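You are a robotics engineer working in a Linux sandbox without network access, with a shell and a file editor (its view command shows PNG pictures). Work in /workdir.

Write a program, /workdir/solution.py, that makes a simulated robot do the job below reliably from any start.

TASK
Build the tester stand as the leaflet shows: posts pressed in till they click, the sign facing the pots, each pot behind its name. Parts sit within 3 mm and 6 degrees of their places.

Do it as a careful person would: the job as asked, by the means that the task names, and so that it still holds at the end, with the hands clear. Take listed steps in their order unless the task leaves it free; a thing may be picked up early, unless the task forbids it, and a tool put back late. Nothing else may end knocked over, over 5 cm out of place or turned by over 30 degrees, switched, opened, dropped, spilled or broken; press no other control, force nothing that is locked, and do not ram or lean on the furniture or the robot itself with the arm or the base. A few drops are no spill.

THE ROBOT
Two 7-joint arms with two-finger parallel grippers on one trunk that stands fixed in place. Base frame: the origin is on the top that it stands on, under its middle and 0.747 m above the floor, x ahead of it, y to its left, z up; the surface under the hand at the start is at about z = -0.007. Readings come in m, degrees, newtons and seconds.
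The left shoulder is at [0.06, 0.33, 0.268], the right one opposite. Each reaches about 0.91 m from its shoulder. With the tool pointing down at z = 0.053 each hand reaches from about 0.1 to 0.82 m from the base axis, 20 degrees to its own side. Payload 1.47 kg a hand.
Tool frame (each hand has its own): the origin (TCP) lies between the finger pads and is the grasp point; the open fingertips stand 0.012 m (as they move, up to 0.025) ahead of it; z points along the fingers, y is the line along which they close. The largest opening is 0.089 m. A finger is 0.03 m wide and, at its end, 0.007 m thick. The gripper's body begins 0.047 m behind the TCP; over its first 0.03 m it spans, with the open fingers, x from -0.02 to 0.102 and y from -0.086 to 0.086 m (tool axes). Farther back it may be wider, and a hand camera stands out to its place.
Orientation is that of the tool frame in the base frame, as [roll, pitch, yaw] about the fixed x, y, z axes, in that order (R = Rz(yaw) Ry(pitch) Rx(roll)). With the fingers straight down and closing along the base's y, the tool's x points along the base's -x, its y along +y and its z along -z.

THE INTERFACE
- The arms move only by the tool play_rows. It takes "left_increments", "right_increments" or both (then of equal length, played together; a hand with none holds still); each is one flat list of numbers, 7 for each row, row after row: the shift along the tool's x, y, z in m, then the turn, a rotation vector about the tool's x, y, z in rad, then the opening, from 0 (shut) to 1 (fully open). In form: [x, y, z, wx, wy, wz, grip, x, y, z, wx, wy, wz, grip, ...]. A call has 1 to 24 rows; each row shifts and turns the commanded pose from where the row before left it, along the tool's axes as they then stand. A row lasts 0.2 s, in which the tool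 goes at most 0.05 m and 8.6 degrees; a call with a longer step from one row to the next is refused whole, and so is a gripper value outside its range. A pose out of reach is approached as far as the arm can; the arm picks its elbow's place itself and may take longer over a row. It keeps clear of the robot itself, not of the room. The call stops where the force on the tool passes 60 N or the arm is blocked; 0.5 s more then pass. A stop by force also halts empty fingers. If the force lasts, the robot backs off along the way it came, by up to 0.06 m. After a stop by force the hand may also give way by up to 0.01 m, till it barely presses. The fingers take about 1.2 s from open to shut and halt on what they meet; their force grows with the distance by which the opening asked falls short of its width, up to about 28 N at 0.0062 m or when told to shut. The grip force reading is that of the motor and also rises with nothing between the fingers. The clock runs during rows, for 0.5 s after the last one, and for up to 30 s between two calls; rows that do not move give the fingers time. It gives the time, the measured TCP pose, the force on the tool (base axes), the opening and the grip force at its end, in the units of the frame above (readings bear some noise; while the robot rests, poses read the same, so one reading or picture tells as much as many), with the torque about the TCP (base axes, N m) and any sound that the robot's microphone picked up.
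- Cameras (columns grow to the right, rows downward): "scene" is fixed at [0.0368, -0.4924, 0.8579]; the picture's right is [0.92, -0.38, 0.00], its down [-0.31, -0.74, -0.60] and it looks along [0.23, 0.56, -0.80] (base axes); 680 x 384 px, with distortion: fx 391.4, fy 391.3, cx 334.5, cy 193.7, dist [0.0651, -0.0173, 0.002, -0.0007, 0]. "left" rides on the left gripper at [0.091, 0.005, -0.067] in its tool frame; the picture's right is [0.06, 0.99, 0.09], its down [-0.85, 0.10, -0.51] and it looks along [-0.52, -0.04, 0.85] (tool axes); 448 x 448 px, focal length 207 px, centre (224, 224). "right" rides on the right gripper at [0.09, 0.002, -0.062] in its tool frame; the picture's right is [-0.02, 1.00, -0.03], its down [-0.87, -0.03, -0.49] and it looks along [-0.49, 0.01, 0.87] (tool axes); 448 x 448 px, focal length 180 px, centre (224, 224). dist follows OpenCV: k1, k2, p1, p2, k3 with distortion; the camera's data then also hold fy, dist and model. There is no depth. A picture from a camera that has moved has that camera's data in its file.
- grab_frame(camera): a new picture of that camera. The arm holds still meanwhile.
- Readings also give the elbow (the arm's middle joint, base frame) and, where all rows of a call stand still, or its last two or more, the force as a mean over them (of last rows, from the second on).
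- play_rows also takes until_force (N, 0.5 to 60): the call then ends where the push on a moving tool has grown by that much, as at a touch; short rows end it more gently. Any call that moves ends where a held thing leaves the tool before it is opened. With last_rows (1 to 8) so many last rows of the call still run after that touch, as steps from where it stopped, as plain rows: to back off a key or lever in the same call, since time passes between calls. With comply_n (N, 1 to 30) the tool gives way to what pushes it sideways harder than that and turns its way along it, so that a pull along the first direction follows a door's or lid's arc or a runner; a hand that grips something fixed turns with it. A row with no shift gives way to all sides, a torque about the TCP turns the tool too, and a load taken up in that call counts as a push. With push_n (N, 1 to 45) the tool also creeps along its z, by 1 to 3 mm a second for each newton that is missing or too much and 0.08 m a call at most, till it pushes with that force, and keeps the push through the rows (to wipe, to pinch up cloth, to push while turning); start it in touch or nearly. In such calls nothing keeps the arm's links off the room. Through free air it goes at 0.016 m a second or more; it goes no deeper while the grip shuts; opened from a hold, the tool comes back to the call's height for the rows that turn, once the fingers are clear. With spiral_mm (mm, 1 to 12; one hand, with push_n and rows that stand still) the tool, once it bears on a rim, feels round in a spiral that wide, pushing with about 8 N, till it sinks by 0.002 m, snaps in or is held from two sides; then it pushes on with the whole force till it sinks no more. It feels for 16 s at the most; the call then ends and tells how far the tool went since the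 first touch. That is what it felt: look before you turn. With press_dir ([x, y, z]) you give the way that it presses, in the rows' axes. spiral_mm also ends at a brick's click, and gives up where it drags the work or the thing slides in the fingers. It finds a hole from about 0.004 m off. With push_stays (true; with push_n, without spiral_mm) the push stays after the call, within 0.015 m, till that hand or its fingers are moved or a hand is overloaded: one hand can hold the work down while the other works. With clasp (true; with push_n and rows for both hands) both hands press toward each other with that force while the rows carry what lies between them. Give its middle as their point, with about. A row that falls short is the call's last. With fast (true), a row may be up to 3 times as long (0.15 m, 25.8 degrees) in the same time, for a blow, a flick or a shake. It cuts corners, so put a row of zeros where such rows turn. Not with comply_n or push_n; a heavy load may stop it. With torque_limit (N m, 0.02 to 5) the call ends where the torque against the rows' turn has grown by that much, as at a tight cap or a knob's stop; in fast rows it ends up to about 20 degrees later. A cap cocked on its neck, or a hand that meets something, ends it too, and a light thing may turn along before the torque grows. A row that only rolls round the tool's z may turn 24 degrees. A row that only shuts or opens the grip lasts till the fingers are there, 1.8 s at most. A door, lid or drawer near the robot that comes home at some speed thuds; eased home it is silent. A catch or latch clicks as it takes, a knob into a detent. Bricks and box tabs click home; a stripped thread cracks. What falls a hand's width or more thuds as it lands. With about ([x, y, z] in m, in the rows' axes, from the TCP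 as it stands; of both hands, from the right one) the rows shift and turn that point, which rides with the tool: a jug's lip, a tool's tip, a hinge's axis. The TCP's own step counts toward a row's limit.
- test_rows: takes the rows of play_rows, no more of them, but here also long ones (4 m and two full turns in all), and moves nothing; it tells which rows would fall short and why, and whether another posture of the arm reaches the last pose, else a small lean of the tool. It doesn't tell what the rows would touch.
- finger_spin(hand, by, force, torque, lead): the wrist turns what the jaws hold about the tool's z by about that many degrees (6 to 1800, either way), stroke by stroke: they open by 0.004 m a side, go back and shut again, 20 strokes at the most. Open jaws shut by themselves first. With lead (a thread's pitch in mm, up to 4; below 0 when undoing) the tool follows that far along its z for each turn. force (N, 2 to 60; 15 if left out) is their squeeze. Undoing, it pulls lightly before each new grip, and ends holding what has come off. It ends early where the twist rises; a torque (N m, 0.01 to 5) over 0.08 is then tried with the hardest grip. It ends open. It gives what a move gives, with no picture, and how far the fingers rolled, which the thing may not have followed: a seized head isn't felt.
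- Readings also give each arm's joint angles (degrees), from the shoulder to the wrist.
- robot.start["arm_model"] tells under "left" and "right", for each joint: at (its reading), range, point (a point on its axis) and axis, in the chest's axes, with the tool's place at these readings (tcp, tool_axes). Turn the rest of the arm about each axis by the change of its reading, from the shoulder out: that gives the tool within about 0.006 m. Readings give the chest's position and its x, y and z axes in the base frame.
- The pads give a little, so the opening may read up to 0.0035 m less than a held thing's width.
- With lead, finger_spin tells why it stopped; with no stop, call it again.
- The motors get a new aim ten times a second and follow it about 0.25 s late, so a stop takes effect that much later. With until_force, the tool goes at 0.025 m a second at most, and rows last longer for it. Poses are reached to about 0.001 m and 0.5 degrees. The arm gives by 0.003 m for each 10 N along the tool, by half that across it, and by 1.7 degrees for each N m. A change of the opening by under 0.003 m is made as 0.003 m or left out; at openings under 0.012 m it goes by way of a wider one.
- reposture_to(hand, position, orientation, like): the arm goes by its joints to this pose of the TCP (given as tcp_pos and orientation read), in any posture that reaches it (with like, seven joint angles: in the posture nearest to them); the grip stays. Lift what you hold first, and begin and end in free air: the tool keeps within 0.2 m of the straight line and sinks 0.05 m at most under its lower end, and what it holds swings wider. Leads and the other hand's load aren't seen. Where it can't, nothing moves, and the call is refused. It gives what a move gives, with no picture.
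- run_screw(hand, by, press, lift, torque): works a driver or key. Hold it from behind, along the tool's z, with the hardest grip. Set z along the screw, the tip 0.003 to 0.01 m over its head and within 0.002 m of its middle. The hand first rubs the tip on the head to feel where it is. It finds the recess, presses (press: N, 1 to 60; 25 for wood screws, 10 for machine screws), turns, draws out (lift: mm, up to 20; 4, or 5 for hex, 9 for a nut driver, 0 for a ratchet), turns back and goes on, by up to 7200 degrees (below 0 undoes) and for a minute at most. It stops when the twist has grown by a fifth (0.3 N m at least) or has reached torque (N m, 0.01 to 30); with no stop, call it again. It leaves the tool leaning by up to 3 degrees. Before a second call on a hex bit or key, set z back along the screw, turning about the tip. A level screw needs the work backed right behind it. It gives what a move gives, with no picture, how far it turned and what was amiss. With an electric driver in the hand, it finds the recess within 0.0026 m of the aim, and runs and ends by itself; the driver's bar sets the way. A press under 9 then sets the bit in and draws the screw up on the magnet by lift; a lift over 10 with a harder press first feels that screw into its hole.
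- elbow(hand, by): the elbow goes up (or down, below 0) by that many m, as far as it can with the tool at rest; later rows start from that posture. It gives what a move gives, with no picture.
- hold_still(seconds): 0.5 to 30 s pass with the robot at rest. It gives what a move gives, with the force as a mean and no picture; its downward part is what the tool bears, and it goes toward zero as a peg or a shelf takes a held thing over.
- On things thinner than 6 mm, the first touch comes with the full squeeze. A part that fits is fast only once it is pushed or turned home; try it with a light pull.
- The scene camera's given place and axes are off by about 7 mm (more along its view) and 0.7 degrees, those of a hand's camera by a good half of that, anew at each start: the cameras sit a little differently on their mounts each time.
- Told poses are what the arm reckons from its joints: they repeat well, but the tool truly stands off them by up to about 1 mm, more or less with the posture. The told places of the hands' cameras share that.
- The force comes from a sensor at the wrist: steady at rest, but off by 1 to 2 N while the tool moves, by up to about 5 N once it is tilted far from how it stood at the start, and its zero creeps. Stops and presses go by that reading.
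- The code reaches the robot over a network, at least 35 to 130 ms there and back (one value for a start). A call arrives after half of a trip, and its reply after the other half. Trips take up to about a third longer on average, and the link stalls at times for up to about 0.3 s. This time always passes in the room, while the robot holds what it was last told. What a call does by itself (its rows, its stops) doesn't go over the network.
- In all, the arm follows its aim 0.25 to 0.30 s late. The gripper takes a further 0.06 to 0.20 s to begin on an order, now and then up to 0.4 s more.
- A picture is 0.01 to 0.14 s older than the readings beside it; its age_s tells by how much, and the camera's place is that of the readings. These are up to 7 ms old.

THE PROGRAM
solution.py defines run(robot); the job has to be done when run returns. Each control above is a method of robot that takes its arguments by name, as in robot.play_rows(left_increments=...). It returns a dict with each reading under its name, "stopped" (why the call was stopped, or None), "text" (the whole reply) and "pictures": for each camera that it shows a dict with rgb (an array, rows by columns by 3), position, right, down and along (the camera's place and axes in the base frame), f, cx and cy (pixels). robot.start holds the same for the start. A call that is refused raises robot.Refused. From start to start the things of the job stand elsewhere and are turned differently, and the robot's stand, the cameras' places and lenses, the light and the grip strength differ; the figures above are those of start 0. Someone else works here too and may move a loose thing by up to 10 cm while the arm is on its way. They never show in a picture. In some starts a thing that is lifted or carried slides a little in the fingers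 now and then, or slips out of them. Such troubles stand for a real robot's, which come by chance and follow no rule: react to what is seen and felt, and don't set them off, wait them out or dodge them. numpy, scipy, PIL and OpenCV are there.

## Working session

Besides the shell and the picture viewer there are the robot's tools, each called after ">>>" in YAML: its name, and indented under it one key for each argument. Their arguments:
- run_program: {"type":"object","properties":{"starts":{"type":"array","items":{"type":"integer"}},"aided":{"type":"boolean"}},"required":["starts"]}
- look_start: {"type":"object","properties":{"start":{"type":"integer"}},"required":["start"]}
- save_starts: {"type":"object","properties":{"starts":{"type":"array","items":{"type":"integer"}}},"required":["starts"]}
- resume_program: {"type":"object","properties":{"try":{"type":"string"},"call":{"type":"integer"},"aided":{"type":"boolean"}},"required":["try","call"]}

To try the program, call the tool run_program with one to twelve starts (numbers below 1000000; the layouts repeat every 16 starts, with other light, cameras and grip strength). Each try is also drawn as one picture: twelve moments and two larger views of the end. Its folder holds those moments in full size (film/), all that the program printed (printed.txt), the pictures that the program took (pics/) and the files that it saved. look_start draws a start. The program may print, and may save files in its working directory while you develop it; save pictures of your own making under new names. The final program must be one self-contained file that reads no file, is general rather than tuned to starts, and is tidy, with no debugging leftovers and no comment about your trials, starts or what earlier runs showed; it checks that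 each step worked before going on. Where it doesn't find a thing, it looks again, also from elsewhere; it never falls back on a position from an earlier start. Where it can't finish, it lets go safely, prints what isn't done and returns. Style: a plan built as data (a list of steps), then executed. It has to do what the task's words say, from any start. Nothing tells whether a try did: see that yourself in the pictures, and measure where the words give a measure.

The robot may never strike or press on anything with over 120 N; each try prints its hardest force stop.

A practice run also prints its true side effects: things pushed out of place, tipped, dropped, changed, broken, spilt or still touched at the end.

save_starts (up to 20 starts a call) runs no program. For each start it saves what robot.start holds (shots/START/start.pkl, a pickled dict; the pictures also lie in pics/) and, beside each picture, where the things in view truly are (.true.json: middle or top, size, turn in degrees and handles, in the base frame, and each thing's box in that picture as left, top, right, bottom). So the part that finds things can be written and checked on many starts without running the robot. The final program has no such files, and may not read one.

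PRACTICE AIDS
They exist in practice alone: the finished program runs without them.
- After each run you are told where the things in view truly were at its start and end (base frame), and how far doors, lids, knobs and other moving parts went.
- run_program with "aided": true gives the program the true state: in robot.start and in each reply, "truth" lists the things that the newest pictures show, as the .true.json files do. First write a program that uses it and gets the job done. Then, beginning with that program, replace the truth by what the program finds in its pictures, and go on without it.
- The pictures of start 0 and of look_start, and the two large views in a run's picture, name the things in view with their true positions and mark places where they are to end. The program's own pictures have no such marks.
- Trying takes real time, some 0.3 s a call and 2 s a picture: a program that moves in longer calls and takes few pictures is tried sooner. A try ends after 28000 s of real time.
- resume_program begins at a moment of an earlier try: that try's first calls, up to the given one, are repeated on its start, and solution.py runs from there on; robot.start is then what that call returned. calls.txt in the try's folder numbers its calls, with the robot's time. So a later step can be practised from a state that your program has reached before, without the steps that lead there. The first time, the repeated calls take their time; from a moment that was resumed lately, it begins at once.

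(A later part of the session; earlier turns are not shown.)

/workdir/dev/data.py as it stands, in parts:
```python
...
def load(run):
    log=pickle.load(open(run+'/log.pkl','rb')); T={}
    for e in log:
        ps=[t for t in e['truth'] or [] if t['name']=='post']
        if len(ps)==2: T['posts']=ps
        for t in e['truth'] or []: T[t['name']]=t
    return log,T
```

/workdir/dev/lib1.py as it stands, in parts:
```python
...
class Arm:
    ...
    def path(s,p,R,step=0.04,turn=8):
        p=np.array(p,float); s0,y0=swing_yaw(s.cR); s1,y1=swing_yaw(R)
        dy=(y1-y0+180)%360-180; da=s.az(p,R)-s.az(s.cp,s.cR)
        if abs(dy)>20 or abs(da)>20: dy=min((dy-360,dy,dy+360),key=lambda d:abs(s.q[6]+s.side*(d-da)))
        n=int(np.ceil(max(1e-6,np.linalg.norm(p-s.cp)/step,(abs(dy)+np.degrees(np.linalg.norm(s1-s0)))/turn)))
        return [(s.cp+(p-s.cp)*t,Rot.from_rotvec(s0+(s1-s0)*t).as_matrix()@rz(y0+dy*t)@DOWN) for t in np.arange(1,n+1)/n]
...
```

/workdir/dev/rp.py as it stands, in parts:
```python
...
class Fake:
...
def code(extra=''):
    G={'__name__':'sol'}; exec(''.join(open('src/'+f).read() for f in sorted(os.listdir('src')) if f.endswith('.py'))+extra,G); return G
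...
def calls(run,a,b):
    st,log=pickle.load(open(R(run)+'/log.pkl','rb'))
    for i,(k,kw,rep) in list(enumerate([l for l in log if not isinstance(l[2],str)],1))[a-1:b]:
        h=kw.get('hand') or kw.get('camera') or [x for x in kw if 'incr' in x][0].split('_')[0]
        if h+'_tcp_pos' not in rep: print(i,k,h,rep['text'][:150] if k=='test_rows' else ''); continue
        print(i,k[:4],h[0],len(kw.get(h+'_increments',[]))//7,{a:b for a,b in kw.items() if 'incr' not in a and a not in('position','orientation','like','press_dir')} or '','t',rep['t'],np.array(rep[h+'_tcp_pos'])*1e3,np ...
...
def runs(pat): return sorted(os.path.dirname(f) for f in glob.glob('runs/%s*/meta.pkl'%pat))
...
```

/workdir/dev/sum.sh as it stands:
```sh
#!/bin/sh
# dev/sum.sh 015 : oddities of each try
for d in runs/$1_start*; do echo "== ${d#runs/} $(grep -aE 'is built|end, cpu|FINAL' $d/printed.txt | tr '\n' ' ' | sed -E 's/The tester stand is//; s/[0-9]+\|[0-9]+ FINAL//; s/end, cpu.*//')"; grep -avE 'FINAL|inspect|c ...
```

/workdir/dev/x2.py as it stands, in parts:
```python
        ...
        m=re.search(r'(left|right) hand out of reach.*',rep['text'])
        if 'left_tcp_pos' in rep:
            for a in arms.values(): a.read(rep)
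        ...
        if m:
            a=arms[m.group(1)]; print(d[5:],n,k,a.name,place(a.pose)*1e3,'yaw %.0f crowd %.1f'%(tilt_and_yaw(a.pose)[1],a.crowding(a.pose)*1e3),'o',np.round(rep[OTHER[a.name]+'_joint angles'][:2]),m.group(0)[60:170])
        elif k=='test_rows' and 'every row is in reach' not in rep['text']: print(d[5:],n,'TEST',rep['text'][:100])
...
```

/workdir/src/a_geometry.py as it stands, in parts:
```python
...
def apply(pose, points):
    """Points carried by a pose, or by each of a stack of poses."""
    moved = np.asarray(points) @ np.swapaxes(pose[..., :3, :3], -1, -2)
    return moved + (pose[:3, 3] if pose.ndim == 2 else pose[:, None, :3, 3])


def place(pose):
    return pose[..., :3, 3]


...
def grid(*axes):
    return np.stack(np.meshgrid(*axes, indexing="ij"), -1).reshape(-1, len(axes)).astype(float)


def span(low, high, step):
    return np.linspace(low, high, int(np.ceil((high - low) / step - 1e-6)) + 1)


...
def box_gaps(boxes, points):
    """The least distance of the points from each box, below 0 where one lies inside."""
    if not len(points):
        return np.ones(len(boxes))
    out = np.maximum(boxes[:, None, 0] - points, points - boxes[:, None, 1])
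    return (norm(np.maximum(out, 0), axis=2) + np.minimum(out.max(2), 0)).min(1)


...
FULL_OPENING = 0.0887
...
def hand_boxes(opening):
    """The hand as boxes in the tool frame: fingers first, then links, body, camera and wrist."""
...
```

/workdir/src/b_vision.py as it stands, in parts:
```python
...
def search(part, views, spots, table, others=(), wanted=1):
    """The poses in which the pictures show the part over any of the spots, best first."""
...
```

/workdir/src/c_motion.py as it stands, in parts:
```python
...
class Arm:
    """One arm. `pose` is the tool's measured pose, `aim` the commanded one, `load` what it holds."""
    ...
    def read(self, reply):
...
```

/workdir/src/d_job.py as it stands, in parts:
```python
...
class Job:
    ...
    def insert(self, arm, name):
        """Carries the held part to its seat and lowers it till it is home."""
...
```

>>> run_program:
  starts: [52,68,82,80,81,83,71,72,73,74,75,76]
  aided: true

```text
start 52: the program ran to its end; ended at 636 s after 450 calls; force stops 0; side effects: none; picture: runs/021_start52/film.png
truly, at the start (base frame, m): top shelf middle [0.184, 0.501, 0.013], turned -163.0 degrees; sign middle [0.336, 0.459, 0.041], turned 90.0 degrees; spatula cup middle [0.31, -0.2, 0.021], turned 38.0 degrees; lemongrass tester middle [0.226, -0.128, 0.018], turned -162.0 degrees; turmeric tester middle [0.223, -0.069, 0.018], turned -102.0 degrees; post middle [0.33, -0.066, 0.041], turned -93.0 degrees; post middle [0.326, -0.135, 0.041], turned -93.0 degrees; tester stand leaflet middle [0.523, 0.158, 0.12], turned -89.0 degrees; card pack middle [0.588, -0.146, 0.009], turned -63.0 degrees; tester pot tray middle [0.262, -0.132, 0.003], turned -93.0 degrees; ribbon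 reel middle [0.56, -0.277, 0.006], turned -120.0 degrees; tester stand base middle [0.242, 0.142, 0.001], turned -91.0 degrees; tester board tray middle [0.272, 0.46, 0.002], turned -90.0 degrees; mailer bundle middle [0.589, 0.541, 0.012], turned -109.0 degrees; twine spool middle [0.647, -0.374, 0.035], turned -54.0 degrees
truly, at the end (base frame, m): top shelf middle [0.292, 0.141, 0.071], turned -91.0 degrees; sign middle [0.293, 0.173, 0.106], turned -91.0 degrees; spatula cup middle [0.292, 0.084, 0.078], turned -73.0 degrees; lemongrass tester middle [0.216, 0.221, 0.019], turned -36.0 degrees; turmeric tester middle [0.215, 0.143, 0.019], turned -17.0 degrees; vanilla tester middle [0.214, 0.062, 0.019], turned -81.0 degrees; post middle [0.291, 0.04, 0.038], turned -78.0 degrees; post middle [0.293, 0.243, 0.038], turned -57.0 degrees; tester board tray middle [0.272, 0.46, 0.002], turned -90.0 degrees
                                                                                                                                                                                                                                                                                                                                                                                                                                                                                                                                                                                                                                                                                                                                                                                                                                                                                                                                                                                                                                                                                                                                                                                                                                                                                                                                                                                                                                                                                                                           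                                                                                                                                                                                                                                                                                                                                                                                                                                                                                                                                                                                                                                                                                                                                                                                                                                                                                                                                                                                                                                                                       .

start 68: the program ran to its end; ended at 633 s after 480 calls; force stops 0; side effects: none; picture: runs/021_start68/film.png
truly, at the start (base frame, m): top shelf middle [0.184, 0.501, 0.013], turned -163.0 degrees; sign middle [0.337, 0.459, 0.041], turned 90.0 degrees; spatula cup middle [0.31, -0.2, 0.021], turned 38.0 degrees; lemongrass tester middle [0.226, -0.128, 0.018], turned -162.0 degrees; turmeric tester middle [0.223, -0.069, 0.018], turned -102.0 degrees; vanilla tester middle [0.208, -0.22, 0.018], turned 159.0 degrees; post middle [0.33, -0.066, 0.041], turned -93.0 degrees; post middle [0.326, -0.135, 0.041], turned -93.0 degrees; tester stand leaflet middle [0.523, 0.158, 0.12], turned -89.0 degrees; card pack middle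 [0.588, -0.146, 0.009], turned -63.0 degrees; tester pot tray middle [0.262, -0.132, 0.003], turned -93.0 degrees; ribbon reel middle [0.56, -0.277, 0.006], turned -120.0 degrees; tester board tray middle [0.273, 0.46, 0.002], turned -90.0 degrees; tester stand base middle [0.242, 0.142, 0.001], turned -91.0 degrees; mailer bundle middle [0.589, 0.541, 0.012], turned -109.0 degrees; twine spool middle [0.647, -0.374, 0.035], turned -55.0 degrees
truly, at the end (base frame, m): top shelf middle [0.291, 0.141, 0.071], turned -91.0 degrees; sign middle [0.291, 0.173, 0.106], turned -91.0 degrees; spatula cup middle [0.29, 0.085, 0.078], turned -61.0 degrees; lemongrass tester middle [0.214, 0.222, 0.019], turned -42.0 degrees; turmeric tester middle [0.213, 0.142, 0.019], turned 30.0 degrees; vanilla tester middle [0.213, 0.062, 0.019], turned -67.0 degrees; post middle [0.292, 0.242, 0.038], turned -70.0 degrees; post middle [0.29, 0.039, 0.038], turned -69.0 degrees; tester board tray middle [0.272, 0.46, 0.002], turned -90.0 degrees
                                                                                                                                                                                                                                                                                                                                                                                                                                                                                                                                                                                                                                                                                                                                                                                                                                                                                                                                                                                                                                                                                                                                                                                                                                                                                                                                                                                                   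                                                                                                                                                                                                                                                                                                                                                                                                                                                                                                                                                                                                                                                                                                                                                                                                                                                                                                                                                                                                                                                                                                                                                                                               .

start 82: the program ran to its end; ended at 638 s after 473 calls; force stops 0; side effects: none; picture: runs/021_start82/film.png
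truly, at the start (base frame, m): top shelf middle [0.153, 0.509, 0.016], turned 14.0 degrees; sign middle [0.319, 0.501, 0.046], turned 98.0 degrees; spatula cup middle [0.268, -0.049, 0.027], turned 118.0 degrees; lemongrass tester middle [0.254, -0.201, 0.024], turned 159.0 degrees; turmeric tester middle [0.251, -0.12, 0.024], turned 72.0 degrees; vanilla tester middle [0.369, -0.195, 0.024], turned 58.0 degrees; post middle [0.367, -0.044, 0.046], turned -88.0 degrees; post middle [0.369, -0.112, 0.046], turned -85.0 degrees; tester stand leaflet middle [0.52, 0.179, 0.138], turned -84.0 degrees; tester pot tray middle [0.307, -0.115, 0.009], turned -88.0 degrees; tester stand base middle [0.254, 0.149, 0.007], turned -84.0 degrees; tester board tray middle [0.257, 0.492, 0.008], turned -82.0 degrees; mailer bundle middle [0.555, 0.586, 0.021], turned -73.0 degrees; ribbon reel middle [0.584, -0.242, 0.013], turned -55.0 degrees; card pack middle [0.666, -0.11, 0.014], turned -94.0 degrees
truly, at the end (base frame, m): top shelf middle [0.302, 0.155, 0.076], turned -84.0 degrees; sign middle [0.299, 0.186, 0.11], turned -84.0 degrees; spatula cup middle [0.308, 0.101, 0.082], turned 27.0 degrees; lemongrass tester middle [0.218, 0.224, 0.025], turned -75.0 degrees; turmeric tester middle [0.227, 0.147, 0.025], turned -147.0 degrees; vanilla tester middle [0.236, 0.069, 0.025], turned -133.0 degrees; post middle [0.291, 0.254, 0.043], turned -81.0 degrees; post middle [0.312, 0.056, 0.043], turned -60.0 degrees; tester board tray middle [0.256, 0.492, 0.008], turned -82.0 degrees
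                                                                                                                                                                                                                                                                                                                                                                                                                                                                                                                                                                                                                                                                                                                                                                                                                                                                                                                                                                                                                                                                                                                                                                                                                                                                                                                                                                                                                                                                                                                                                                                                                                                                                                                                                                                                                                                                                                                                                                                                                                                                                                                                                                                                                                                                                                                                                                                                                                                                                                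                                                                                                  .

start 80: the program ran to its end; ended at 701 s after 509 calls; force stops 0; side effects: none; picture: runs/021_start80/film.png
truly, at the start (base frame, m): top shelf middle [0.23, 0.391, 0.014], turned -102.0 degrees; sign middle [0.315, 0.327, 0.036], turned 95.0 degrees; spatula cup middle [0.274, -0.172, 0.019], turned 69.0 degrees; lemongrass tester middle [0.366, -0.281, 0.016], turned 27.0 degrees; turmeric tester middle [0.285, -0.299, 0.016], turned -152.0 degrees; vanilla tester middle [0.255, -0.235, 0.016], turned 177.0 degrees; post middle [0.36, -0.171, 0.036], turned -82.0 degrees; post middle [0.344, -0.223, 0.031], turned 10.0 degrees; tester stand leaflet middle [0.531, 0.034, 0.127], turned -81.0 degrees; tester pot tray middle [0.313, -0.239, 0.003], turned -82.0 degrees; tester stand base middle [0.248, 0.017, 0.001], turned -83.0 degrees; card pack middle [0.655, -0.231, 0.008], turned -90.0 degrees; ribbon reel middle [0.665, -0.345, 0.008], turned -74.0 degrees; tester board tray middle [0.259, 0.322, 0.002], turned -85.0 degrees; twine spool middle [0.659, -0.453, 0.039], turned -118.0 degrees
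truly, at the end (base frame, m): top shelf middle [0.292, 0.023, 0.063], turned -83.0 degrees; sign middle [0.288, 0.051, 0.094], turned -83.0 degrees; spatula cup middle [0.298, -0.026, 0.069], turned -49.0 degrees; lemongrass tester middle [0.216, 0.086, 0.017], turned 176.0 degrees; turmeric tester middle [0.225, 0.016, 0.017], turned 14.0 degrees; vanilla tester middle [0.232, -0.055, 0.017], turned -25.0 degrees; post middle [0.281, 0.112, 0.033], turned 72.0 degrees
                                                                                                                                                                                                                                                                                                                                                                                                                                                                                                                                                                                                                                                                                                                                                                                                                                                                                                                                                                                                                                                                                                                                                                                                                                                                                                                                                                                                                                                                                                                                                                                                                                                                                                                                                                                                                                                                                                                                                                                                 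                                                                                                                                                                                                                                                                                                                                                                                                                                                                                                                                                                                                 .

start 81: the program ran to its end; ended at 667 s after 460 calls; force stops 0; side effects: none; picture: runs/021_start81/film.png
truly, at the start (base frame, m): top shelf middle [0.145, 0.48, 0.013], turned -169.0 degrees; sign middle [0.307, 0.431, 0.037], turned 97.0 degrees; spatula cup middle [0.362, -0.192, 0.019], turned 146.0 degrees; lemongrass tester middle [0.3, -0.188, 0.016], turned 59.0 degrees; turmeric tester middle [0.279, -0.058, 0.016], turned -64.0 degrees; vanilla tester middle [0.282, -0.133, 0.016], turned -33.0 degrees; post middle [0.343, -0.053, 0.007], turned -117.0 degrees; post middle [0.378, -0.115, 0.037], turned -84.0 degrees; tester stand leaflet middle [0.506, 0.186, 0.126], turned -85.0 degrees; tester pot tray middle [0.318, -0.121, 0.002], turned -84.0 degrees; tester stand base middle [0.26, 0.137, 0.0], turned -83.0 degrees; tester board tray middle [0.247, 0.425, 0.001], turned -83.0 degrees; card pack middle [0.664, -0.138, 0.007], turned -97.0 degrees; ribbon reel middle [0.625, -0.245, 0.005], turned -95.0 degrees
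truly, at the end (base frame, m): top shelf middle [0.306, 0.142, 0.066], turned -83.0 degrees; sign middle [0.303, 0.172, 0.099], turned -84.0 degrees; spatula cup middle [0.313, 0.09, 0.072], turned 37.0 degrees; lemongrass tester middle [0.225, 0.209, 0.017], turned 173.0 degrees; turmeric tester middle [0.234, 0.134, 0.017], turned 97.0 degrees; vanilla tester middle [0.243, 0.06, 0.017], turned 108.0 degrees; post middle [0.317, 0.048, 0.034], turned 11.0 degrees; post middle [0.295, 0.237, 0.034], turned -78.0 degrees; tester board tray middle [0.247, 0.425, 0.001], turned -83.0 degrees
                                                                                                                                                                                                                                                                                                                                                                                                                                                                                                                                                                                                                                                                                                                                                                                                                                                                                                                                                                                                                                                                                                                                                                                                                                                                                                                                                                                                                                                                                                                                                                                                                                                                                                                                                                                                                                                                       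                                                                                                                                                                                                                                                                                                                                                                                                                                                                                                                                                                                                                                                                                                                           .

start 83: the program ran to its end; ended at 741 s after 505 calls; force stops 0; side effects: none; picture: runs/021_start83/film.png
truly, at the start (base frame, m): top shelf middle [0.184, 0.444, 0.01], turned 178.0 degrees; sign middle [0.357, 0.415, 0.04], turned 92.0 degrees; spatula cup middle [0.345, -0.281, 0.021], turned 53.0 degrees; lemongrass tester middle [0.244, -0.178, 0.018], turned 13.0 degrees; turmeric tester middle [0.235, -0.276, 0.018], turned -30.0 degrees; vanilla tester middle [0.248, -0.104, 0.018], turned -105.0 degrees; post middle [0.354, -0.12, 0.04], turned -88.0 degrees; post middle [0.326, -0.201, 0.009], turned -158.0 degrees; tester stand leaflet middle [0.542, 0.119, 0.13], turned -89.0 degrees; tester stand base middle [0.262, 0.087, 0.001], turned -88.0 degrees; tester pot tray middle [0.294, -0.191, 0.003], turned -88.0 degrees; ribbon reel middle [0.585, -0.302, 0.006], turned -82.0 degrees; card pack middle [0.625, -0.172, 0.007], turned -83.0 degrees; tester board tray middle [0.294, 0.413, 0.002], turned -88.0 degrees; twine spool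 middle [0.68, -0.404, 0.037], turned -123.0 degrees
truly, at the end (base frame, m): top shelf middle [0.311, 0.089, 0.07], turned -88.0 degrees; sign middle [0.31, 0.12, 0.104], turned -88.0 degrees; spatula cup middle [0.313, 0.034, 0.077], turned -39.0 degrees; lemongrass tester middle [0.233, 0.165, 0.019], turned 141.0 degrees; turmeric tester middle [0.236, 0.085, 0.019], turned 126.0 degrees; vanilla tester middle [0.238, 0.008, 0.019], turned 54.0 degrees; post middle [0.307, 0.189, 0.037], turned -62.0 degrees; post middle [0.314, -0.011, 0.037], turned 77.0 degrees; tester board tray middle [0.294, 0.413, 0.002], turned -88.0 degrees
                                                                                                                                                                                                                                                                                                                                                                                                                                                                                                                                                                                                                                                                                                                                                                                                                                                                                                                                                                                                                                                                                                                                                                                                                                                                                                                                                                                                                                                                                                                                                                                                                                                                                                                                                                                                                 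                                                                                                                                                                                                                                                                                                                                                                                                                                                                                                                                                                                                                                                                                                                                                                                 .

start 71: the program ran to its end; ended at 618 s after 462 calls; force stops 0; side effects: none; picture: runs/021_start71/film.png
truly, at the start (base frame, m): top shelf middle [0.241, 0.44, 0.014], turned -150.0 degrees; sign middle [0.39, 0.368, 0.035], turned 84.0 degrees; spatula cup middle [0.268, -0.113, 0.019], turned 22.0 degrees; lemongrass tester middle [0.257, -0.171, 0.017], turned -97.0 degrees; turmeric tester middle [0.252, -0.255, 0.017], turned -150.0 degrees; vanilla tester middle [0.333, -0.238, 0.017], turned -121.0 degrees; post middle [0.334, -0.107, 0.032], turned -120.0 degrees; post middle [0.381, -0.169, 0.01], turned -177.0 degrees; tester stand leaflet middle [0.552, 0.045, 0.124], turned -91.0 degrees; tester board tray middle [0.319, 0.38, 0.002], turned -96.0 degrees; tester pot tray middle [0.296, -0.18, 0.003], turned -94.0 degrees; mailer bundle middle [0.632, 0.439, 0.015], turned -78.0 degrees; tester stand base middle [0.273, 0.086, 0.002], turned -94.0 degrees; card pack middle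 [0.619, -0.249, 0.01], turned -109.0 degrees; ribbon reel middle [0.56, -0.343, 0.008], turned -123.0 degrees
truly, at the end (base frame, m): top shelf middle [0.317, 0.082, 0.064], turned -94.0 degrees; sign middle [0.319, 0.111, 0.095], turned -95.0 degrees; spatula cup middle [0.314, 0.033, 0.07], turned 173.0 degrees; lemongrass tester middle [0.254, 0.16, 0.018], turned 36.0 degrees; turmeric tester middle [0.248, 0.088, 0.018], turned 0.0 degrees; vanilla tester middle [0.243, 0.016, 0.018], turned 38.0 degrees; post middle [0.324, 0.174, 0.034], turned -97.0 degrees; post middle [0.31, -0.008, 0.034], turned 109.0 degrees
                                                                                                                                                                                                                                                                                                                                                                                                                                                                                                                                                                                                                                                                                                                                                                                                                                                                                                                                                                                                                                                                                                                                                                                                                                                                                                                                                                                                                                                                                                                                                                                                                                                                                                                                                                                                                               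                                                                                                                                                                                                                                                                                                                                                                                                                                                                                                                                                                                                                                                                                                                                                                   .

start 72: the program ran to its end; ended at 729 s after 535 calls; force stops 0; side effects: none; picture: runs/021_start72/film.png
truly, at the start (base frame, m): top shelf middle [0.223, 0.44, 0.014], turned 155.0 degrees; sign middle [0.383, 0.392, 0.043], turned 85.0 degrees; spatula cup middle [0.221, -0.097, 0.025], turned 116.0 degrees; lemongrass tester middle [0.23, -0.248, 0.022], turned 25.0 degrees; turmeric tester middle [0.235, -0.171, 0.022], turned 123.0 degrees; vanilla tester middle [0.333, -0.227, 0.022], turned 76.0 degrees; post middle [0.351, -0.107, 0.043], turned 27.0 degrees; post middle [0.347, -0.172, 0.043], turned -93.0 degrees; tester stand leaflet middle [0.54, 0.083, 0.141], turned -94.0 degrees; tester pot tray middle [0.287, -0.169, 0.008], turned -93.0 degrees; card pack middle [0.618, -0.234, 0.013], turned -119.0 degrees; ribbon reel middle [0.567, -0.336, 0.01], turned -95.0 degrees; tester board tray middle [0.323, 0.397, 0.006], turned -95.0 degrees; tester stand base middle [0.269, 0.101, 0.006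], turned -93.0 degrees; twine spool middle [0.648, -0.409, 0.042], turned -115.0 degrees
truly, at the end (base frame, m): top shelf middle [0.314, 0.096, 0.072], turned -94.0 degrees; sign middle [0.317, 0.127, 0.105], turned -94.0 degrees; spatula cup middle [0.311, 0.044, 0.078], turned 53.0 degrees; lemongrass tester middle [0.246, 0.174, 0.023], turned -178.0 degrees; turmeric tester middle [0.243, 0.101, 0.023], turned -104.0 degrees; vanilla tester middle [0.237, 0.024, 0.023], turned -99.0 degrees; post middle [0.32, 0.191, 0.04], turned 53.0 degrees; post middle [0.308, 0.0, 0.04], turned -73.0 degrees
                                                                                                                                                                                                                                                                                                                                                                                                                                                                                                                                                                                                                                                                                                                                                                                                                                                                                                                                                                                                                                                                                                                                                                                                                                                                                                                                                                                                                                                                                                                                                                                                                                                                                                                                                                                                                                                   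                                                                                                                                                                                                                                                                                                                                                                                                                                                                                                                                                                                                                                                                                                                                               .

start 73: the program ran to its end; ended at 682 s after 508 calls; force stops 0; side effects: none; picture: runs/021_start73/film.png
truly, at the start (base frame, m): top shelf middle [0.216, 0.446, 0.016], turned -86.0 degrees; sign middle [0.317, 0.388, 0.038], turned 94.0 degrees; spatula cup middle [0.275, -0.242, 0.02], turned 105.0 degrees; lemongrass tester middle [0.355, -0.252, 0.018], turned 87.0 degrees; turmeric tester middle [0.267, -0.096, 0.018], turned -147.0 degrees; vanilla tester middle [0.247, -0.179, 0.018], turned -25.0 degrees; post middle [0.357, -0.139, 0.033], turned 112.0 degrees; post middle [0.362, -0.173, 0.038], turned -67.0 degrees; tester stand leaflet middle [0.528, 0.108, 0.134], turned -89.0 degrees; tester pot tray middle [0.304, -0.174, 0.004], turned -90.0 degrees; card pack middle [0.631, -0.186, 0.011], turned -96.0 degrees; ribbon reel middle [0.592, -0.304, 0.007], turned -34.0 degrees; tester stand base middle [0.247, 0.076, 0.002], turned -86.0 degrees; tester board tray middle [0.26, 0.384, 0.003], turned -86.0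 degrees; twine spool middle [0.604, -0.411, 0.035], turned -105.0 degrees; mailer bundle middle [0.585, 0.499, 0.017], turned -84.0 degrees
truly, at the end (base frame, m): top shelf middle [0.292, 0.079, 0.065], turned -86.0 degrees; sign middle [0.29, 0.107, 0.097], turned -86.0 degrees; spatula cup middle [0.295, 0.028, 0.072], turned -7.0 degrees; lemongrass tester middle [0.217, 0.146, 0.019], turned -95.0 degrees; turmeric tester middle [0.223, 0.074, 0.019], turned -74.0 degrees; vanilla tester middle [0.226, 0.002, 0.019], turned 120.0 degrees; post middle [0.285, 0.17, 0.035], turned 75.0 degrees; tester board tray middle [0.259, 0.384, 0.003], turned -86.0 degrees
                                                                                                                                                                                                                                                                                                                                                                                                                                                                                                                                                                                                                                                                                                                                                                                                                                                                                                                                                                                                                                                                                                                                                                                                                                                                                                                                                                                                                                                                                                                                                                                                                                                                                                                                                                                  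                                                                                                                                                                                                                                                                                                                                                                                                                                                                                                                                                                                                                                                                                                                                                                                                                .

start 74: the program ran to its end; ended at 771 s after 521 calls; force stops 0; side effects: none; picture: runs/021_start74/film.png
truly, at the start (base frame, m): top shelf middle [0.157, 0.533, 0.014], turned -34.0 degrees; sign middle [0.29, 0.491, 0.039], turned 95.0 degrees; spatula cup middle [0.238, -0.008, 0.02], turned -18.0 degrees; lemongrass tester middle [0.253, -0.156, 0.017], turned 104.0 degrees; turmeric tester middle [0.233, -0.088, 0.017], turned -58.0 degrees; vanilla tester middle [0.368, -0.112, 0.017], turned -105.0 degrees; post middle [0.349, -0.018, 0.008], turned 105.0 degrees; post middle [0.352, -0.058, 0.039], turned -80.0 degrees; card pack middle [0.629, -0.049, 0.007], turned -77.0 degrees; tester stand leaflet middle [0.514, 0.25, 0.131], turned -85.0 degrees; tester pot tray middle [0.29, -0.069, 0.002], turned -80.0 degrees; ribbon reel middle [0.593, -0.181, 0.004], turned -31.0 degrees; tester board tray middle [0.227, 0.485, 0.001], turned -85.0 degrees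; mailer bundle middle [0.56, 0.629, 0.013], turned -83.0 degrees; tester stand base middle [0.234, 0.197, 0.0], turned -85.0 degrees; twine spool middle [0.688, -0.25, 0.031], turned -60.0 degrees
truly, at the end (base frame, m): top shelf middle [0.282, 0.2, 0.069], turned -85.0 degrees; sign middle [0.279, 0.232, 0.104], turned -85.0 degrees; spatula cup middle [0.287, 0.146, 0.076], turned -110.0 degrees; lemongrass tester middle [0.2, 0.273, 0.018], turned 64.0 degrees; turmeric tester middle [0.206, 0.194, 0.018], turned 72.0 degrees; vanilla tester middle [0.212, 0.115, 0.018], turned 52.0 degrees; post middle [0.273, 0.301, 0.036], turned 16.0 degrees; tester board tray middle [0.227, 0.485, 0.001], turned -85.0 degrees
                                                                                                                                                                                                                                                                                                                                                                                                                                                                                                                                                                                                                                                                                                                                                                                                                                                                                                                                                                                                                                                                                                                                                                                                                                                                                                                                                                                                                                                                                                                                                                                                                                                                                                                            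                                                                                                                                                                                                                                                                                                                                                                                                                                                                                                                                                                                                                                                                                                                                                                                                                                                                      .

start 75: the program ran to its end; ended at 497 s after 369 calls; force stops 0; side effects: none; picture: runs/021_start75/film.png
truly, at the start (base frame, m): top shelf middle [0.211, 0.341, 0.021], turned 110.0 degrees; sign middle [0.31, 0.289, 0.044], turned 95.0 degrees; spatula cup middle [0.196, -0.229, 0.026], turned -2.0 degrees; turmeric tester middle [0.196, -0.308, 0.023], turned -57.0 degrees; vanilla tester middle [0.333, -0.367, 0.023], turned -168.0 degrees; post middle [0.317, -0.23, 0.044], turned -87.0 degrees; post middle [0.32, -0.296, 0.044], turned 133.0 degrees; tester stand leaflet middle [0.498, -0.01, 0.142], turned -92.0 degrees; ribbon reel middle [0.522, -0.408, 0.012], turned -106.0 degrees; twine spool middle [0.639, -0.505, 0.043], turned -65.0 degrees; card pack middle [0.604, -0.313, 0.015], turned -96.0 degrees; tester stand base middle [0.224, -0.025, 0.007], turned -89.0 degrees; tester pot tray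 middle [0.26, -0.298, 0.008], turned -87.0 degrees
truly, at the end (base frame, m): top shelf middle [0.21, 0.342, 0.021], turned 109.0 degrees; sign middle [0.31, 0.289, 0.044], turned 95.0 degrees; spatula cup middle [0.196, -0.229, 0.026], turned -2.0 degrees; lemongrass tester middle [0.223, -0.381, 0.023], turned 2.0 degrees; turmeric tester middle [0.196, -0.308, 0.023], turned -57.0 degrees; vanilla tester middle [0.332, -0.366, 0.023], turned -168.0 degrees; post middle [0.268, 0.071, 0.041], turned -68.0 degrees; post middle [0.272, -0.12, 0.041], turned 141.0 degrees
                                                                                                                                                                                                                                                                                                                                                                                                                                                                                                                                                                                                                                                                                                                                                                                                                                                                                                                                                                                                                                                                                                                                                                                                                                                                                                                                                                                                                                                                                                                                                                                                                                                                                                                                                                                                                                                                                     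                                                                                                                                                                                                                                                                                                                                                                                                                                                                                                                                                                                                                                                                                                             .

start 76: the program ran to its end; ended at 641 s after 478 calls; force stops 0; side effects: none; picture: runs/021_start76/film.png
truly, at the start (base frame, m): top shelf middle [0.268, 0.36, 0.013], turned 103.0 degrees; sign middle [0.391, 0.283, 0.034], turned 86.0 degrees; spatula cup middle [0.253, -0.175, 0.017], turned 135.0 degrees; lemongrass tester middle [0.264, -0.257, 0.015], turned -104.0 degrees; turmeric tester middle [0.256, -0.315, 0.015], turned 49.0 degrees; vanilla tester middle [0.319, -0.334, 0.015], turned 145.0 degrees; post middle [0.334, -0.219, 0.029], turned -56.0 degrees; post middle [0.375, -0.248, 0.009], turned -161.0 degrees; tester stand leaflet middle [0.538, -0.013, 0.125], turned -93.0 degrees; tester stand base middle [0.284, -0.008, 0.0], turned -93.0 degrees; tester board tray middle [0.335, 0.286, 0.0], turned -94.0 degrees; tester pot tray middle [0.295, -0.256, 0.001], turned -98.0 degrees; mailer bundle middle [0.671, 0.371, 0.013], turned -91.0 degrees; ribbon reel middle [0.59, -0.441, 0.005], turned -56.0 degrees; card pack middle [0.645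, -0.339, 0.008], turned -130.0 degrees
truly, at the end (base frame, m): top shelf middle [0.326, -0.009, 0.06], turned -93.0 degrees; sign middle [0.327, 0.019, 0.091], turned -93.0 degrees; spatula cup middle [0.323, -0.057, 0.066], turned 32.0 degrees; lemongrass tester middle [0.263, 0.064, 0.016], turned 4.0 degrees; turmeric tester middle [0.259, -0.005, 0.016], turned -149.0 degrees; vanilla tester middle [0.256, -0.075, 0.016], turned -44.0 degrees; post middle [0.331, 0.079, 0.031], turned -25.0 degrees; post middle [0.321, -0.098, 0.031], turned 134.0 degrees
                                                                                                                                                                                                                                                                                                                                                                                                                                                                                                                                                                                                                                                                                                                                                                                                                                                                                                                                                                                                                                                                                                                                                                                                                                                                                                                                                                                                                                                                                                                                                                                                                                                                                                                                                                                                                                                                                              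                                                                                                                                                                                                                                                                                                                                                                                                                                                                                                                                                                                                                                                                                                    .
```

```bash
cd /workdir && dev/sum.sh 021; grep -av '^\.\|^ *$' runs/021_start75/printed.txt | tail -32 | cut -c1-200
```

```text
== 021_start52  built.  worst 2.0 [] 2 450|636 
== 021_start68  built.  worst 1.3 [] 2 480|633 
the turmeric pot seems to have moved; looking again
390|514   LOST turmeric pot v93
== 021_start71  built.  worst 1.1 [] 2 462|618 
== 021_start72  built.  worst 2.0 [] 2 535|729 
174|238   hold v41+1 slid [8.4 -1.5 5.8] 7.9 ERR [4.9 5.4 5.1] ttilt 0 mytilt 8.0
233|317   heard thud
the shelf slipped out; looking again
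384|524   hold v88+1 slid [-1.7 0.6 -1.9] 10.7 ERR [0.1 -0.9 -2.1] ttilt 10 mytilt 10.5
the turmeric pot slipped out; looking again
== 021_start73  built.  worst 1.3 [] 2 508|682 
the turmeric pot slipped out; looking again
425|572   heard thud
the turmeric pot slipped out; looking again
== 021_start74  built.  worst 1.5 [] 2 519|771 
120|176  choose right [377.9 -14.3 28.5] yaw 10 tilt 0 cost 2.1 open 39 STOPOVER [277.4 201.2 20.9] yaw 0.0 tilt 90.0
163|270 REFUSED reposture_to 
455|679 REFUSED reposture_to 
== 021_start75  worst 431.7 ['shelf [-367.2 -53.0 -51.3] yaw 109.0 tilt 6', 'sign [-282.1 46.0 -61.4] yaw 95.0 tilt 0', 'cup [151.1 -78.3 -52.9] yaw -2.0 tilt 0', 'lemongrass pot [431.3 18.1 -1.1] yaw 2.0 tilt 0', 'turmeric pot [282.4 -7.5 -1.1] yaw -57.0 tilt 0', 'vanilla pot [267.7 127.4 -1.1] yaw -168.0 tilt 0'] 2 369|497 
187|253   hold v43+1 slid [0.6 -1.7 1.3] 0.6 ERR [1.3 0.7 2.6] ttilt 0 mytilt 0.6
the shelf slipped out; looking again
the fingers missed the shelf; looking again
the fingers missed the shelf; looking again
the fingers missed the shelf; looking again
the fingers missed the shelf; looking again
the fingers missed the shelf; looking again
Stopped: the shelf is not in its place.
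Traceback (most recent call last):
  File "solution.py", line 1856, in run
    action(job, subject)
    ~~~~~~^^^^^^^^^^^^^^
  File "solution.py", line 1895, in new
    r=old(*a,**k)
== 021_start76  built.  worst 1.1 [] 2 478|641 
362|486   hold v84+0 slid [0.0 0.0 0.0] 0.0 ERR [-0.1 0.3 -3.5] ttilt 0 mytilt 0.3
== 021_start80  built.  worst 1.3 [] 2 509|700 
the left post slipped out; looking again
the lemongrass pot seems to have moved; looking again
368|513   LOST lemongrass pot v94
== 021_start81  built.  worst 1.0 [] 2 460|667 
131|182   LOST right post v33
261|381   hold v60+1 slid [0.7 0.0 2.4] 0.0 ERR [1.0 -0.3 2.2] ttilt 0 mytilt 0.2
== 021_start82  built.  worst 2.0 [] 2 473|638 
== 021_start83  built.  worst 1.7 [] 2 505|740 
131|188   LOST right post v33
the cup seems to have moved; looking again
332|497   LOST cup v73
409|610   LOST sign v95
268|360   lower 44.7 went 10.9 F [0.3 -1.0 0.4]
the fingers missed the shelf; looking again
280|377 inspect shelf v64 [210.4 341.5 19.8] yaw 109.5 tilt 5.5 q0.92 ERR [0.4 -0.5 -1.2] tyaw 109.0 ttilt 6
280|377  choose left [182.8 418.0 47.2] yaw -71 tilt 19 cost 3.8 open 68 
289|388   lower 44.8 went 11.3 F [0.3 -0.9 0.4]
the fingers missed the shelf; looking again
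301|405 inspect shelf v69 [210.7 341.6 20.2] yaw 109.5 tilt 5.6 q0.93 ERR [0.7 -0.4 -0.8] tyaw 109.0 ttilt 6
301|405  choose left [183.0 418.0 47.8] yaw -71 tilt 19 cost 3.8 open 68 
310|416   lower 44.8 went 10.8 F [0.4 -0.8 0.3]
the fingers missed the shelf; looking again
322|433 inspect shelf v74 [210.3 341.6 19.6] yaw 109.5 tilt 5.5 q0.92 ERR [0.3 -0.4 -1.4] tyaw 109.0 ttilt 6
322|433  choose left [182.8 418.1 47.1] yaw -71 tilt 19 cost 3.7 open 68 
331|445   lower 45.0 went 12.1 F [0.3 -0.8 0.4]
the fingers missed the shelf; looking again
343|461 inspect shelf v79 [210.6 341.6 20.2] yaw 109.5 tilt 5.6 q0.92 ERR [0.6 -0.4 -0.8] tyaw 109.0 ttilt 6
343|461  choose left [183.1 418.1 47.8] yaw -71 tilt 19 cost 3.8 open 68 
352|473   lower 45.4 went 11.8 F [0.4 -0.9 0.5]
the fingers missed the shelf; looking again
364|489 inspect shelf v84 [210.8 341.6 20.1] yaw 109.5 tilt 5.5 q0.93 ERR [0.8 -0.4 -0.9] tyaw 109.0 ttilt 6
Stopped: the shelf is not in its place.
Not done: mount shelf, mount sign, mount cup, mount lemongrass pot, mount turmeric pot, mount vanilla pot, review base, park right, park left
Traceback (most recent call last):
  File "solution.py", line 1856, in run
    action(job, subject)
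    ~~~~~~^^^^^^^^^^^^^^
  File "solution.py", line 1895, in new
    r=old(*a,**k)
  File "solution.py", line 1780, in mount
    raise Trouble(f"the {name} is not in its place")
<run_path>.Trouble: the shelf is not in its place
369|497 FINAL worst 431.7 ['shelf [-367.2 -53.0 -51.3] yaw 109.0 tilt 6', 'sign [-282.1 46.0 -61.4] yaw 95.0 tilt 0', 'cup [151.1 -78.3 -52.9] yaw -2.0 tilt 0', 'lemongrass pot [431.3 18.1 -1.1] yaw 2
369|497 end, cpu 35 views 85 rss 311
```

```bash
cd /workdir && export OPENBLAS_NUM_THREADS=1 && grep -av '^\.\|^ *$' runs/021_start75/printed.txt | sed -n 22,36p | cut -c1-200; python3 -c "
import sys; sys.path.insert(0,'dev'); from rp import *
calls('021_75',232,245); calls('021_75',281,292)
st,log=pickle.load(open(R('021_75')+'/log.pkl','rb'))
L=[l for l in log if not isinstance(l[2],str)]
print([x for x in L[288][2]['text'].split('\n') if 'reach' in x or 'stop' in x])" | cut -c1-220
```

```text
157|222   lower 51.8 went 53.0 F [0.1 -0.1 0.4]
160|224  picked v39 open 21.8/22.1
167|228   hold v41+0 [271.5 -120.3 88.2] yaw -139 tilt 0 slid [0.0 -0.0 0.0] 0.0 ERR [0.4 -0.4 1.7] tyaw 138.0 ttilt 0 mytilt 0.0
170|232   lower 27.5 went 7.3 F [0.1 -0.4 0.4]
171|234   lower 20.2 went 0.4 F [0.0 -0.1 0.6]
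187|253   hold v43+1 [271.0 -119.4 88.8] yaw -139 tilt 0 slid [0.6 -1.7 1.3] 0.6 ERR [1.3 0.7 2.6] tyaw 138.0 ttilt 0 mytilt 0.6
190|258   lower 26.3 went 12.8 F [-0.1 0.1 0.8]
191|259   lower 13.5 went 0.0 F [0.4 0.0 1.1]
201|273 inspect right post v47 OFF [0.6 -0.3 0.7] yaw -160.3 tilt 0.0 q0.84 ERR [-0.9 -0.4 0.2] tyaw 141.0 ttilt 0
207|284   lower 16.0 went 10.6 F [-0.2 0.0 0.4]
214|290   heard snap
214|290   push went [0.5 -0.3 -1.5] F [-0.8 -2.6 22.1]
229|310 inspect shelf v50 [211.4 340.3 19.7] yaw 110.3 tilt 5.4 q0.92 ERR [0.4 -0.7 -1.3] tyaw 110.0 ttilt 6
229|310  choose left [212.7 335.6 39.2] yaw 111 tilt 29 cost 3.3 open 68 
238|323   lower 45.0 went 45.1 F [0.4 -0.3 0.7]
232 play l 6  t 316.5 [212.2 335.2  99.2] [-178.5   29.2  -69. ] F [0.3, -0.3, 0.5] o 88.9 q [ 24 -41   4 174 -19  69 -32] 
233 test_rows left every row is in reach
234 play l 2  t 317.9 [212.2 335.2  99.1] [-178.5   29.2  -69. ] F [0.3, -0.3, 0.6] o 68.6 q [ 24 -41   4 174 -19  69 -32] 
235 play l 3  t 319.1 [212.7 335.1  84.2] [-178.5   29.2  -69. ] F [0.2, 0.0, 0.7] o 68.6 q [ 24 -38   4 175 -20  65 -31] 
236 play l 2  t 320.1 [212.8 336.2  84.2] [-178.5   29.2  -68.9] F [0.4, -0.4, 0.7] o 68.6 q [ 23 -38   4 176 -20  65 -31] 
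237 grab_frame left 
238 play l 12 {'until_force': 6} t 323.1 [212.4 335.9  39.1] [-178.4   29.2  -68.9] F [0.4, -0.3, 0.7] o 68.6 q [ 20 -25   5 177 -25  50 -25] 
239 grab_frame left 
240 play l 2  t 324.7 [212.2 335.9  39. ] [-178.5   29.2  -69.4] F [0.2, -0.4, 0.7] o 52.3 q [ 20 -25   5 177 -25  50 -25] 
241 grab_frame left 
242 play l 8  t 326.4 [213.7 336.6 156.2] [-178.5   28.9  -69.2] F [0.4, 0.0, 0.6] o 18.3 q [ 25 -50   4 168 -18  83 -37] stopped in row 5 (left hand): the held thing left the tool; 
243 play l 2  t 328.2 [213.9 336.7 156.1] [-178.5   28.9  -69. ] F [0.3, -0.2, 0.4] o 59.7 q [ 25 -50   4 168 -18  83 -37] 
244 play l 9  t 330.6 [214.  336.9 216.4] [-178.5   28.9  -69.1] F [0.4, -0.2, 0.5] o 59.7 q [ 25 -53   4 160 -17  94 -41] 
245 play l 4  t 331.9 [300.7 340.7 216.3] [-178.5   28.9  -69. ] F [0.3, 0.0, 0.5] o 59.7 q [ 20 -33  -1 150 -23  83 -43] 
281 repo l 0 {'hand': 'left'} t 379.9 [287.9 406.1 124.4] [171.1  -2.5   7.1] F [0.4, -0.8, 0.5] o 88.9 q [-26 -40   1 169  12  52 -26] 
282 repo l 0 {'hand': 'left'} t 382.1 [255.1 469.4 107.6] [178.7  18.9 109.1] F [0.4, -0.9, 0.4] o 88.9 q [-49 -29   0 165  21  54  46] 
283 play l 4  t 383.4 [182.6 418.3 107. ] [178.7  18.7 109. ] F [0.5, -0.9, 0.4] o 88.9 q [-56 -58  -3 179  14  70  46] 
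284 test_rows left every row is in reach
285 play l 2  t 384.9 [182.7 418.3 107. ] [178.8  18.7 109. ] F [0.5, -0.8, 0.5] o 68.6 q [-56 -58  -3 179  14  70  46] 
286 play l 3  t 386.0 [182.4 418.3  92. ] [178.8  18.7 109. ] F [0.5, -1.0, 0.5] o 68.6 q [-57 -56  -1 181  16  67  44] 
287 play l 2  t 387.0 [183.3 417.5  92. ] [178.8  18.6 109. ] F [0.5, -0.9, 0.4] o 68.6 q [-57 -56   0 181  17  67  44] 
288 grab_frame left 
289 play l 12 {'until_force': 6} t 388.4 [182.9 418.3  80.7] [178.8  18.7 109. ] F [0.3, -0.9, 0.4] o 68.6 q [-70 -55  19 181  32  68  32] 
290 grab_frame left 
291 play l 2  t 390.5 [182.9 418.4  80.7] [178.7  18.7 109. ] F [0.5, -0.9, 0.5] o 0.0 q [-70 -55  19 181  32  68  32] 
292 play l 2  t 392.4 [182.9 418.4  80.6] [178.7  18.7 109. ] F [0.5, -0.9, 0.5] o 68.6 q [-70 -55  19 181  32  68  32] 
["left hand out of reach, approached as far as the arm can: row 4 (row 4: the arm would meet the robot's body; short by 0.003 m and 0.0 degrees)"]
```

```bash
cd /workdir && export OPENBLAS_NUM_THREADS=1 && cat > dev/x5.py <<'E'
import sys,re; sys.path.insert(0,'dev'); from rp import *
G=code(); globals().update({k:v for k,v in G.items() if not k.startswith('__')})
ok=[]
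for d in runs('01[5-9]')+runs('02'):
    f=Fake(d); arms={h:Arm(f,h) for h in ('left','right')}; n=0; best=(1,)
    for k,kw,rep in f.log:
        if isinstance(rep,str): continue
        n+=1
        if 'left_tcp_pos' not in rep: continue
        m=re.search(r"(left|right) hand out of reach.*robot's body.*",rep['text'])
        for a in arms.values():
            a.read(rep)
            if norm((place(a.pose)-a.shoulder)[:2])>.24: continue
            ax=grid([a.shoulder[0]],[a.shoulder[1]],span(0,.33,.005)); g=box_gaps(hand_boxes(a.opening),apply(inv(a.pose),ax)); g2=box_gaps(hand_boxes(FULL_OPENING),apply(inv(a.pose),ax))
            e=(round(g.min()*1e3),int(g.argmin()),round(g2.min()*1e3),d[5:],n,a.name,(place(a.pose)*1e3).round().tolist(),np.round(rep[a.name+'_joint angles']).astype(int).tolist())
            if m and m.group(1)==a.name: print('REFUSED',*e)
            else: best=min(best,(g.min(),e)); ok.append(e)
seen=set()
for key in (lambda e:e[0],lambda e:-e[-1][3]):
    c=0; seen=set()
    for e in sorted(ok,key=key):
        if e[3] not in seen and c<12: seen.add(e[3]); c+=1; print(*e)
    print()
E
python3 dev/x5.py | cut -c1-230; python3 -c "
import pickle; s,_=pickle.load(open('runs/021_start75/log.pkl','rb')); print(s['arm_model']['left']['range'])"
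```

```text
REFUSED 90 10 77 019_start52 436 left [235.0, 231.0, 185.0] [-51, -58, 12, 178, 53, 103, -158]
REFUSED 90 10 78 019_start52 437 left [236.0, 230.0, 186.0] [-51, -58, 12, 178, 53, 103, -158]
REFUSED 78 10 69 021_start75 268 left [183.0, 418.0, 82.0] [-70, -55, 19, 181, 32, 69, 32]
REFUSED 78 10 69 021_start75 289 left [183.0, 418.0, 81.0] [-70, -55, 19, 181, 32, 68, 32]
REFUSED 77 10 69 021_start75 310 left [183.0, 418.0, 82.0] [-70, -55, 19, 181, 32, 69, 32]
REFUSED 77 10 69 021_start75 331 left [183.0, 418.0, 80.0] [-70, -54, 18, 181, 32, 68, 32]
REFUSED 78 10 69 021_start75 352 left [183.0, 418.0, 81.0] [-70, -55, 19, 181, 33, 68, 32]
68 10 68 021_start75 262 left [183.0, 418.0, 108.0] [-56, -59, -3, 180, 14, 71, 46]
76 10 77 020_start43 185 left [212.0, 337.0, 99.0] [24, -41, 4, 174, -19, 69, -32]
77 10 77 016_start11 193 left [212.0, 336.0, 100.0] [24, -41, 4, 174, -19, 69, -33]
81 10 64 016_start26 497 left [196.0, 271.0, 106.0] [77, -63, -32, 177, -41, 85, -26]
83 10 66 016_start10 416 left [199.0, 272.0, 50.0] [65, -40, -23, 181, -41, 59, -28]
83 10 66 019_start42 453 left [198.0, 270.0, 50.0] [67, -41, -26, 181, -42, 61, -27]
84 10 67 021_start74 399 left [198.0, 269.0, 49.0] [64, -39, -21, 181, -40, 58, -28]
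90 10 90 018_start9 278 left [222.0, 264.0, 82.0] [53, -66, -43, 181, -45, 68, 147]
93 10 93 017_start14 180 left [218.0, 276.0, 95.0] [38, -40, 3, 174, -17, 64, -36]
93 10 93 019_start46 191 left [218.0, 277.0, 94.0] [38, -40, 3, 174, -17, 64, -36]
94 10 94 015_start14 200 left [218.0, 276.0, 95.0] [38, -39, 2, 173, -17, 64, -35]
94 10 94 018_start14 168 left [218.0, 276.0, 95.0] [38, -39, 2, 173, -17, 64, -36]

87 10 66 016_start10 409 left [198.0, 269.0, 78.0] [46, -48, 6, 181, -17, 62, -45]
86 10 66 016_start26 480 left [197.0, 269.0, 77.0] [46, -48, 6, 181, -16, 62, -44]
103 14 103 017_start14 662 left [295.0, 287.0, 173.0] [30, -81, -20, 181, -33, 60, 35]
90 10 90 018_start9 278 left [222.0, 264.0, 82.0] [53, -66, -43, 181, -45, 68, 147]
87 10 66 019_start42 446 left [198.0, 270.0, 79.0] [48, -49, 5, 181, -18, 63, -45]
86 10 65 021_start74 392 left [197.0, 269.0, 78.0] [47, -48, 6, 181, -16, 62, -45]
78 10 69 021_start75 265 left [183.0, 418.0, 92.0] [-58, -56, 0, 181, 17, 67, 43]
116 14 116 020_start69 42 left [222.0, 153.0, 148.0] [32, -63, -1, 180, 26, 53, -73]
105 11 105 016_start19 211 left [185.0, 443.0, 30.0] [-34, -25, 1, 178, -14, 41, -23]
105 11 105 018_start3 200 left [186.0, 444.0, 27.0] [-34, -24, 0, 178, -14, 40, -24]
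140 11 140 018_start8 340 right [230.0, -248.0, 46.0] [25, -30, 1, 178, 0, 41, -3]
92 10 77 020_start43 193 left [213.0, 337.0, 40.0] [20, -25, 5, 178, -26, 51, -24]

[[-175.0, 175.0], [-116.0, 118.0], [-175.0, 175.0], [-3.0, 181.0], [-175.0, 175.0], [-95.0, 178.0], [-175.0, 175.0]]
```

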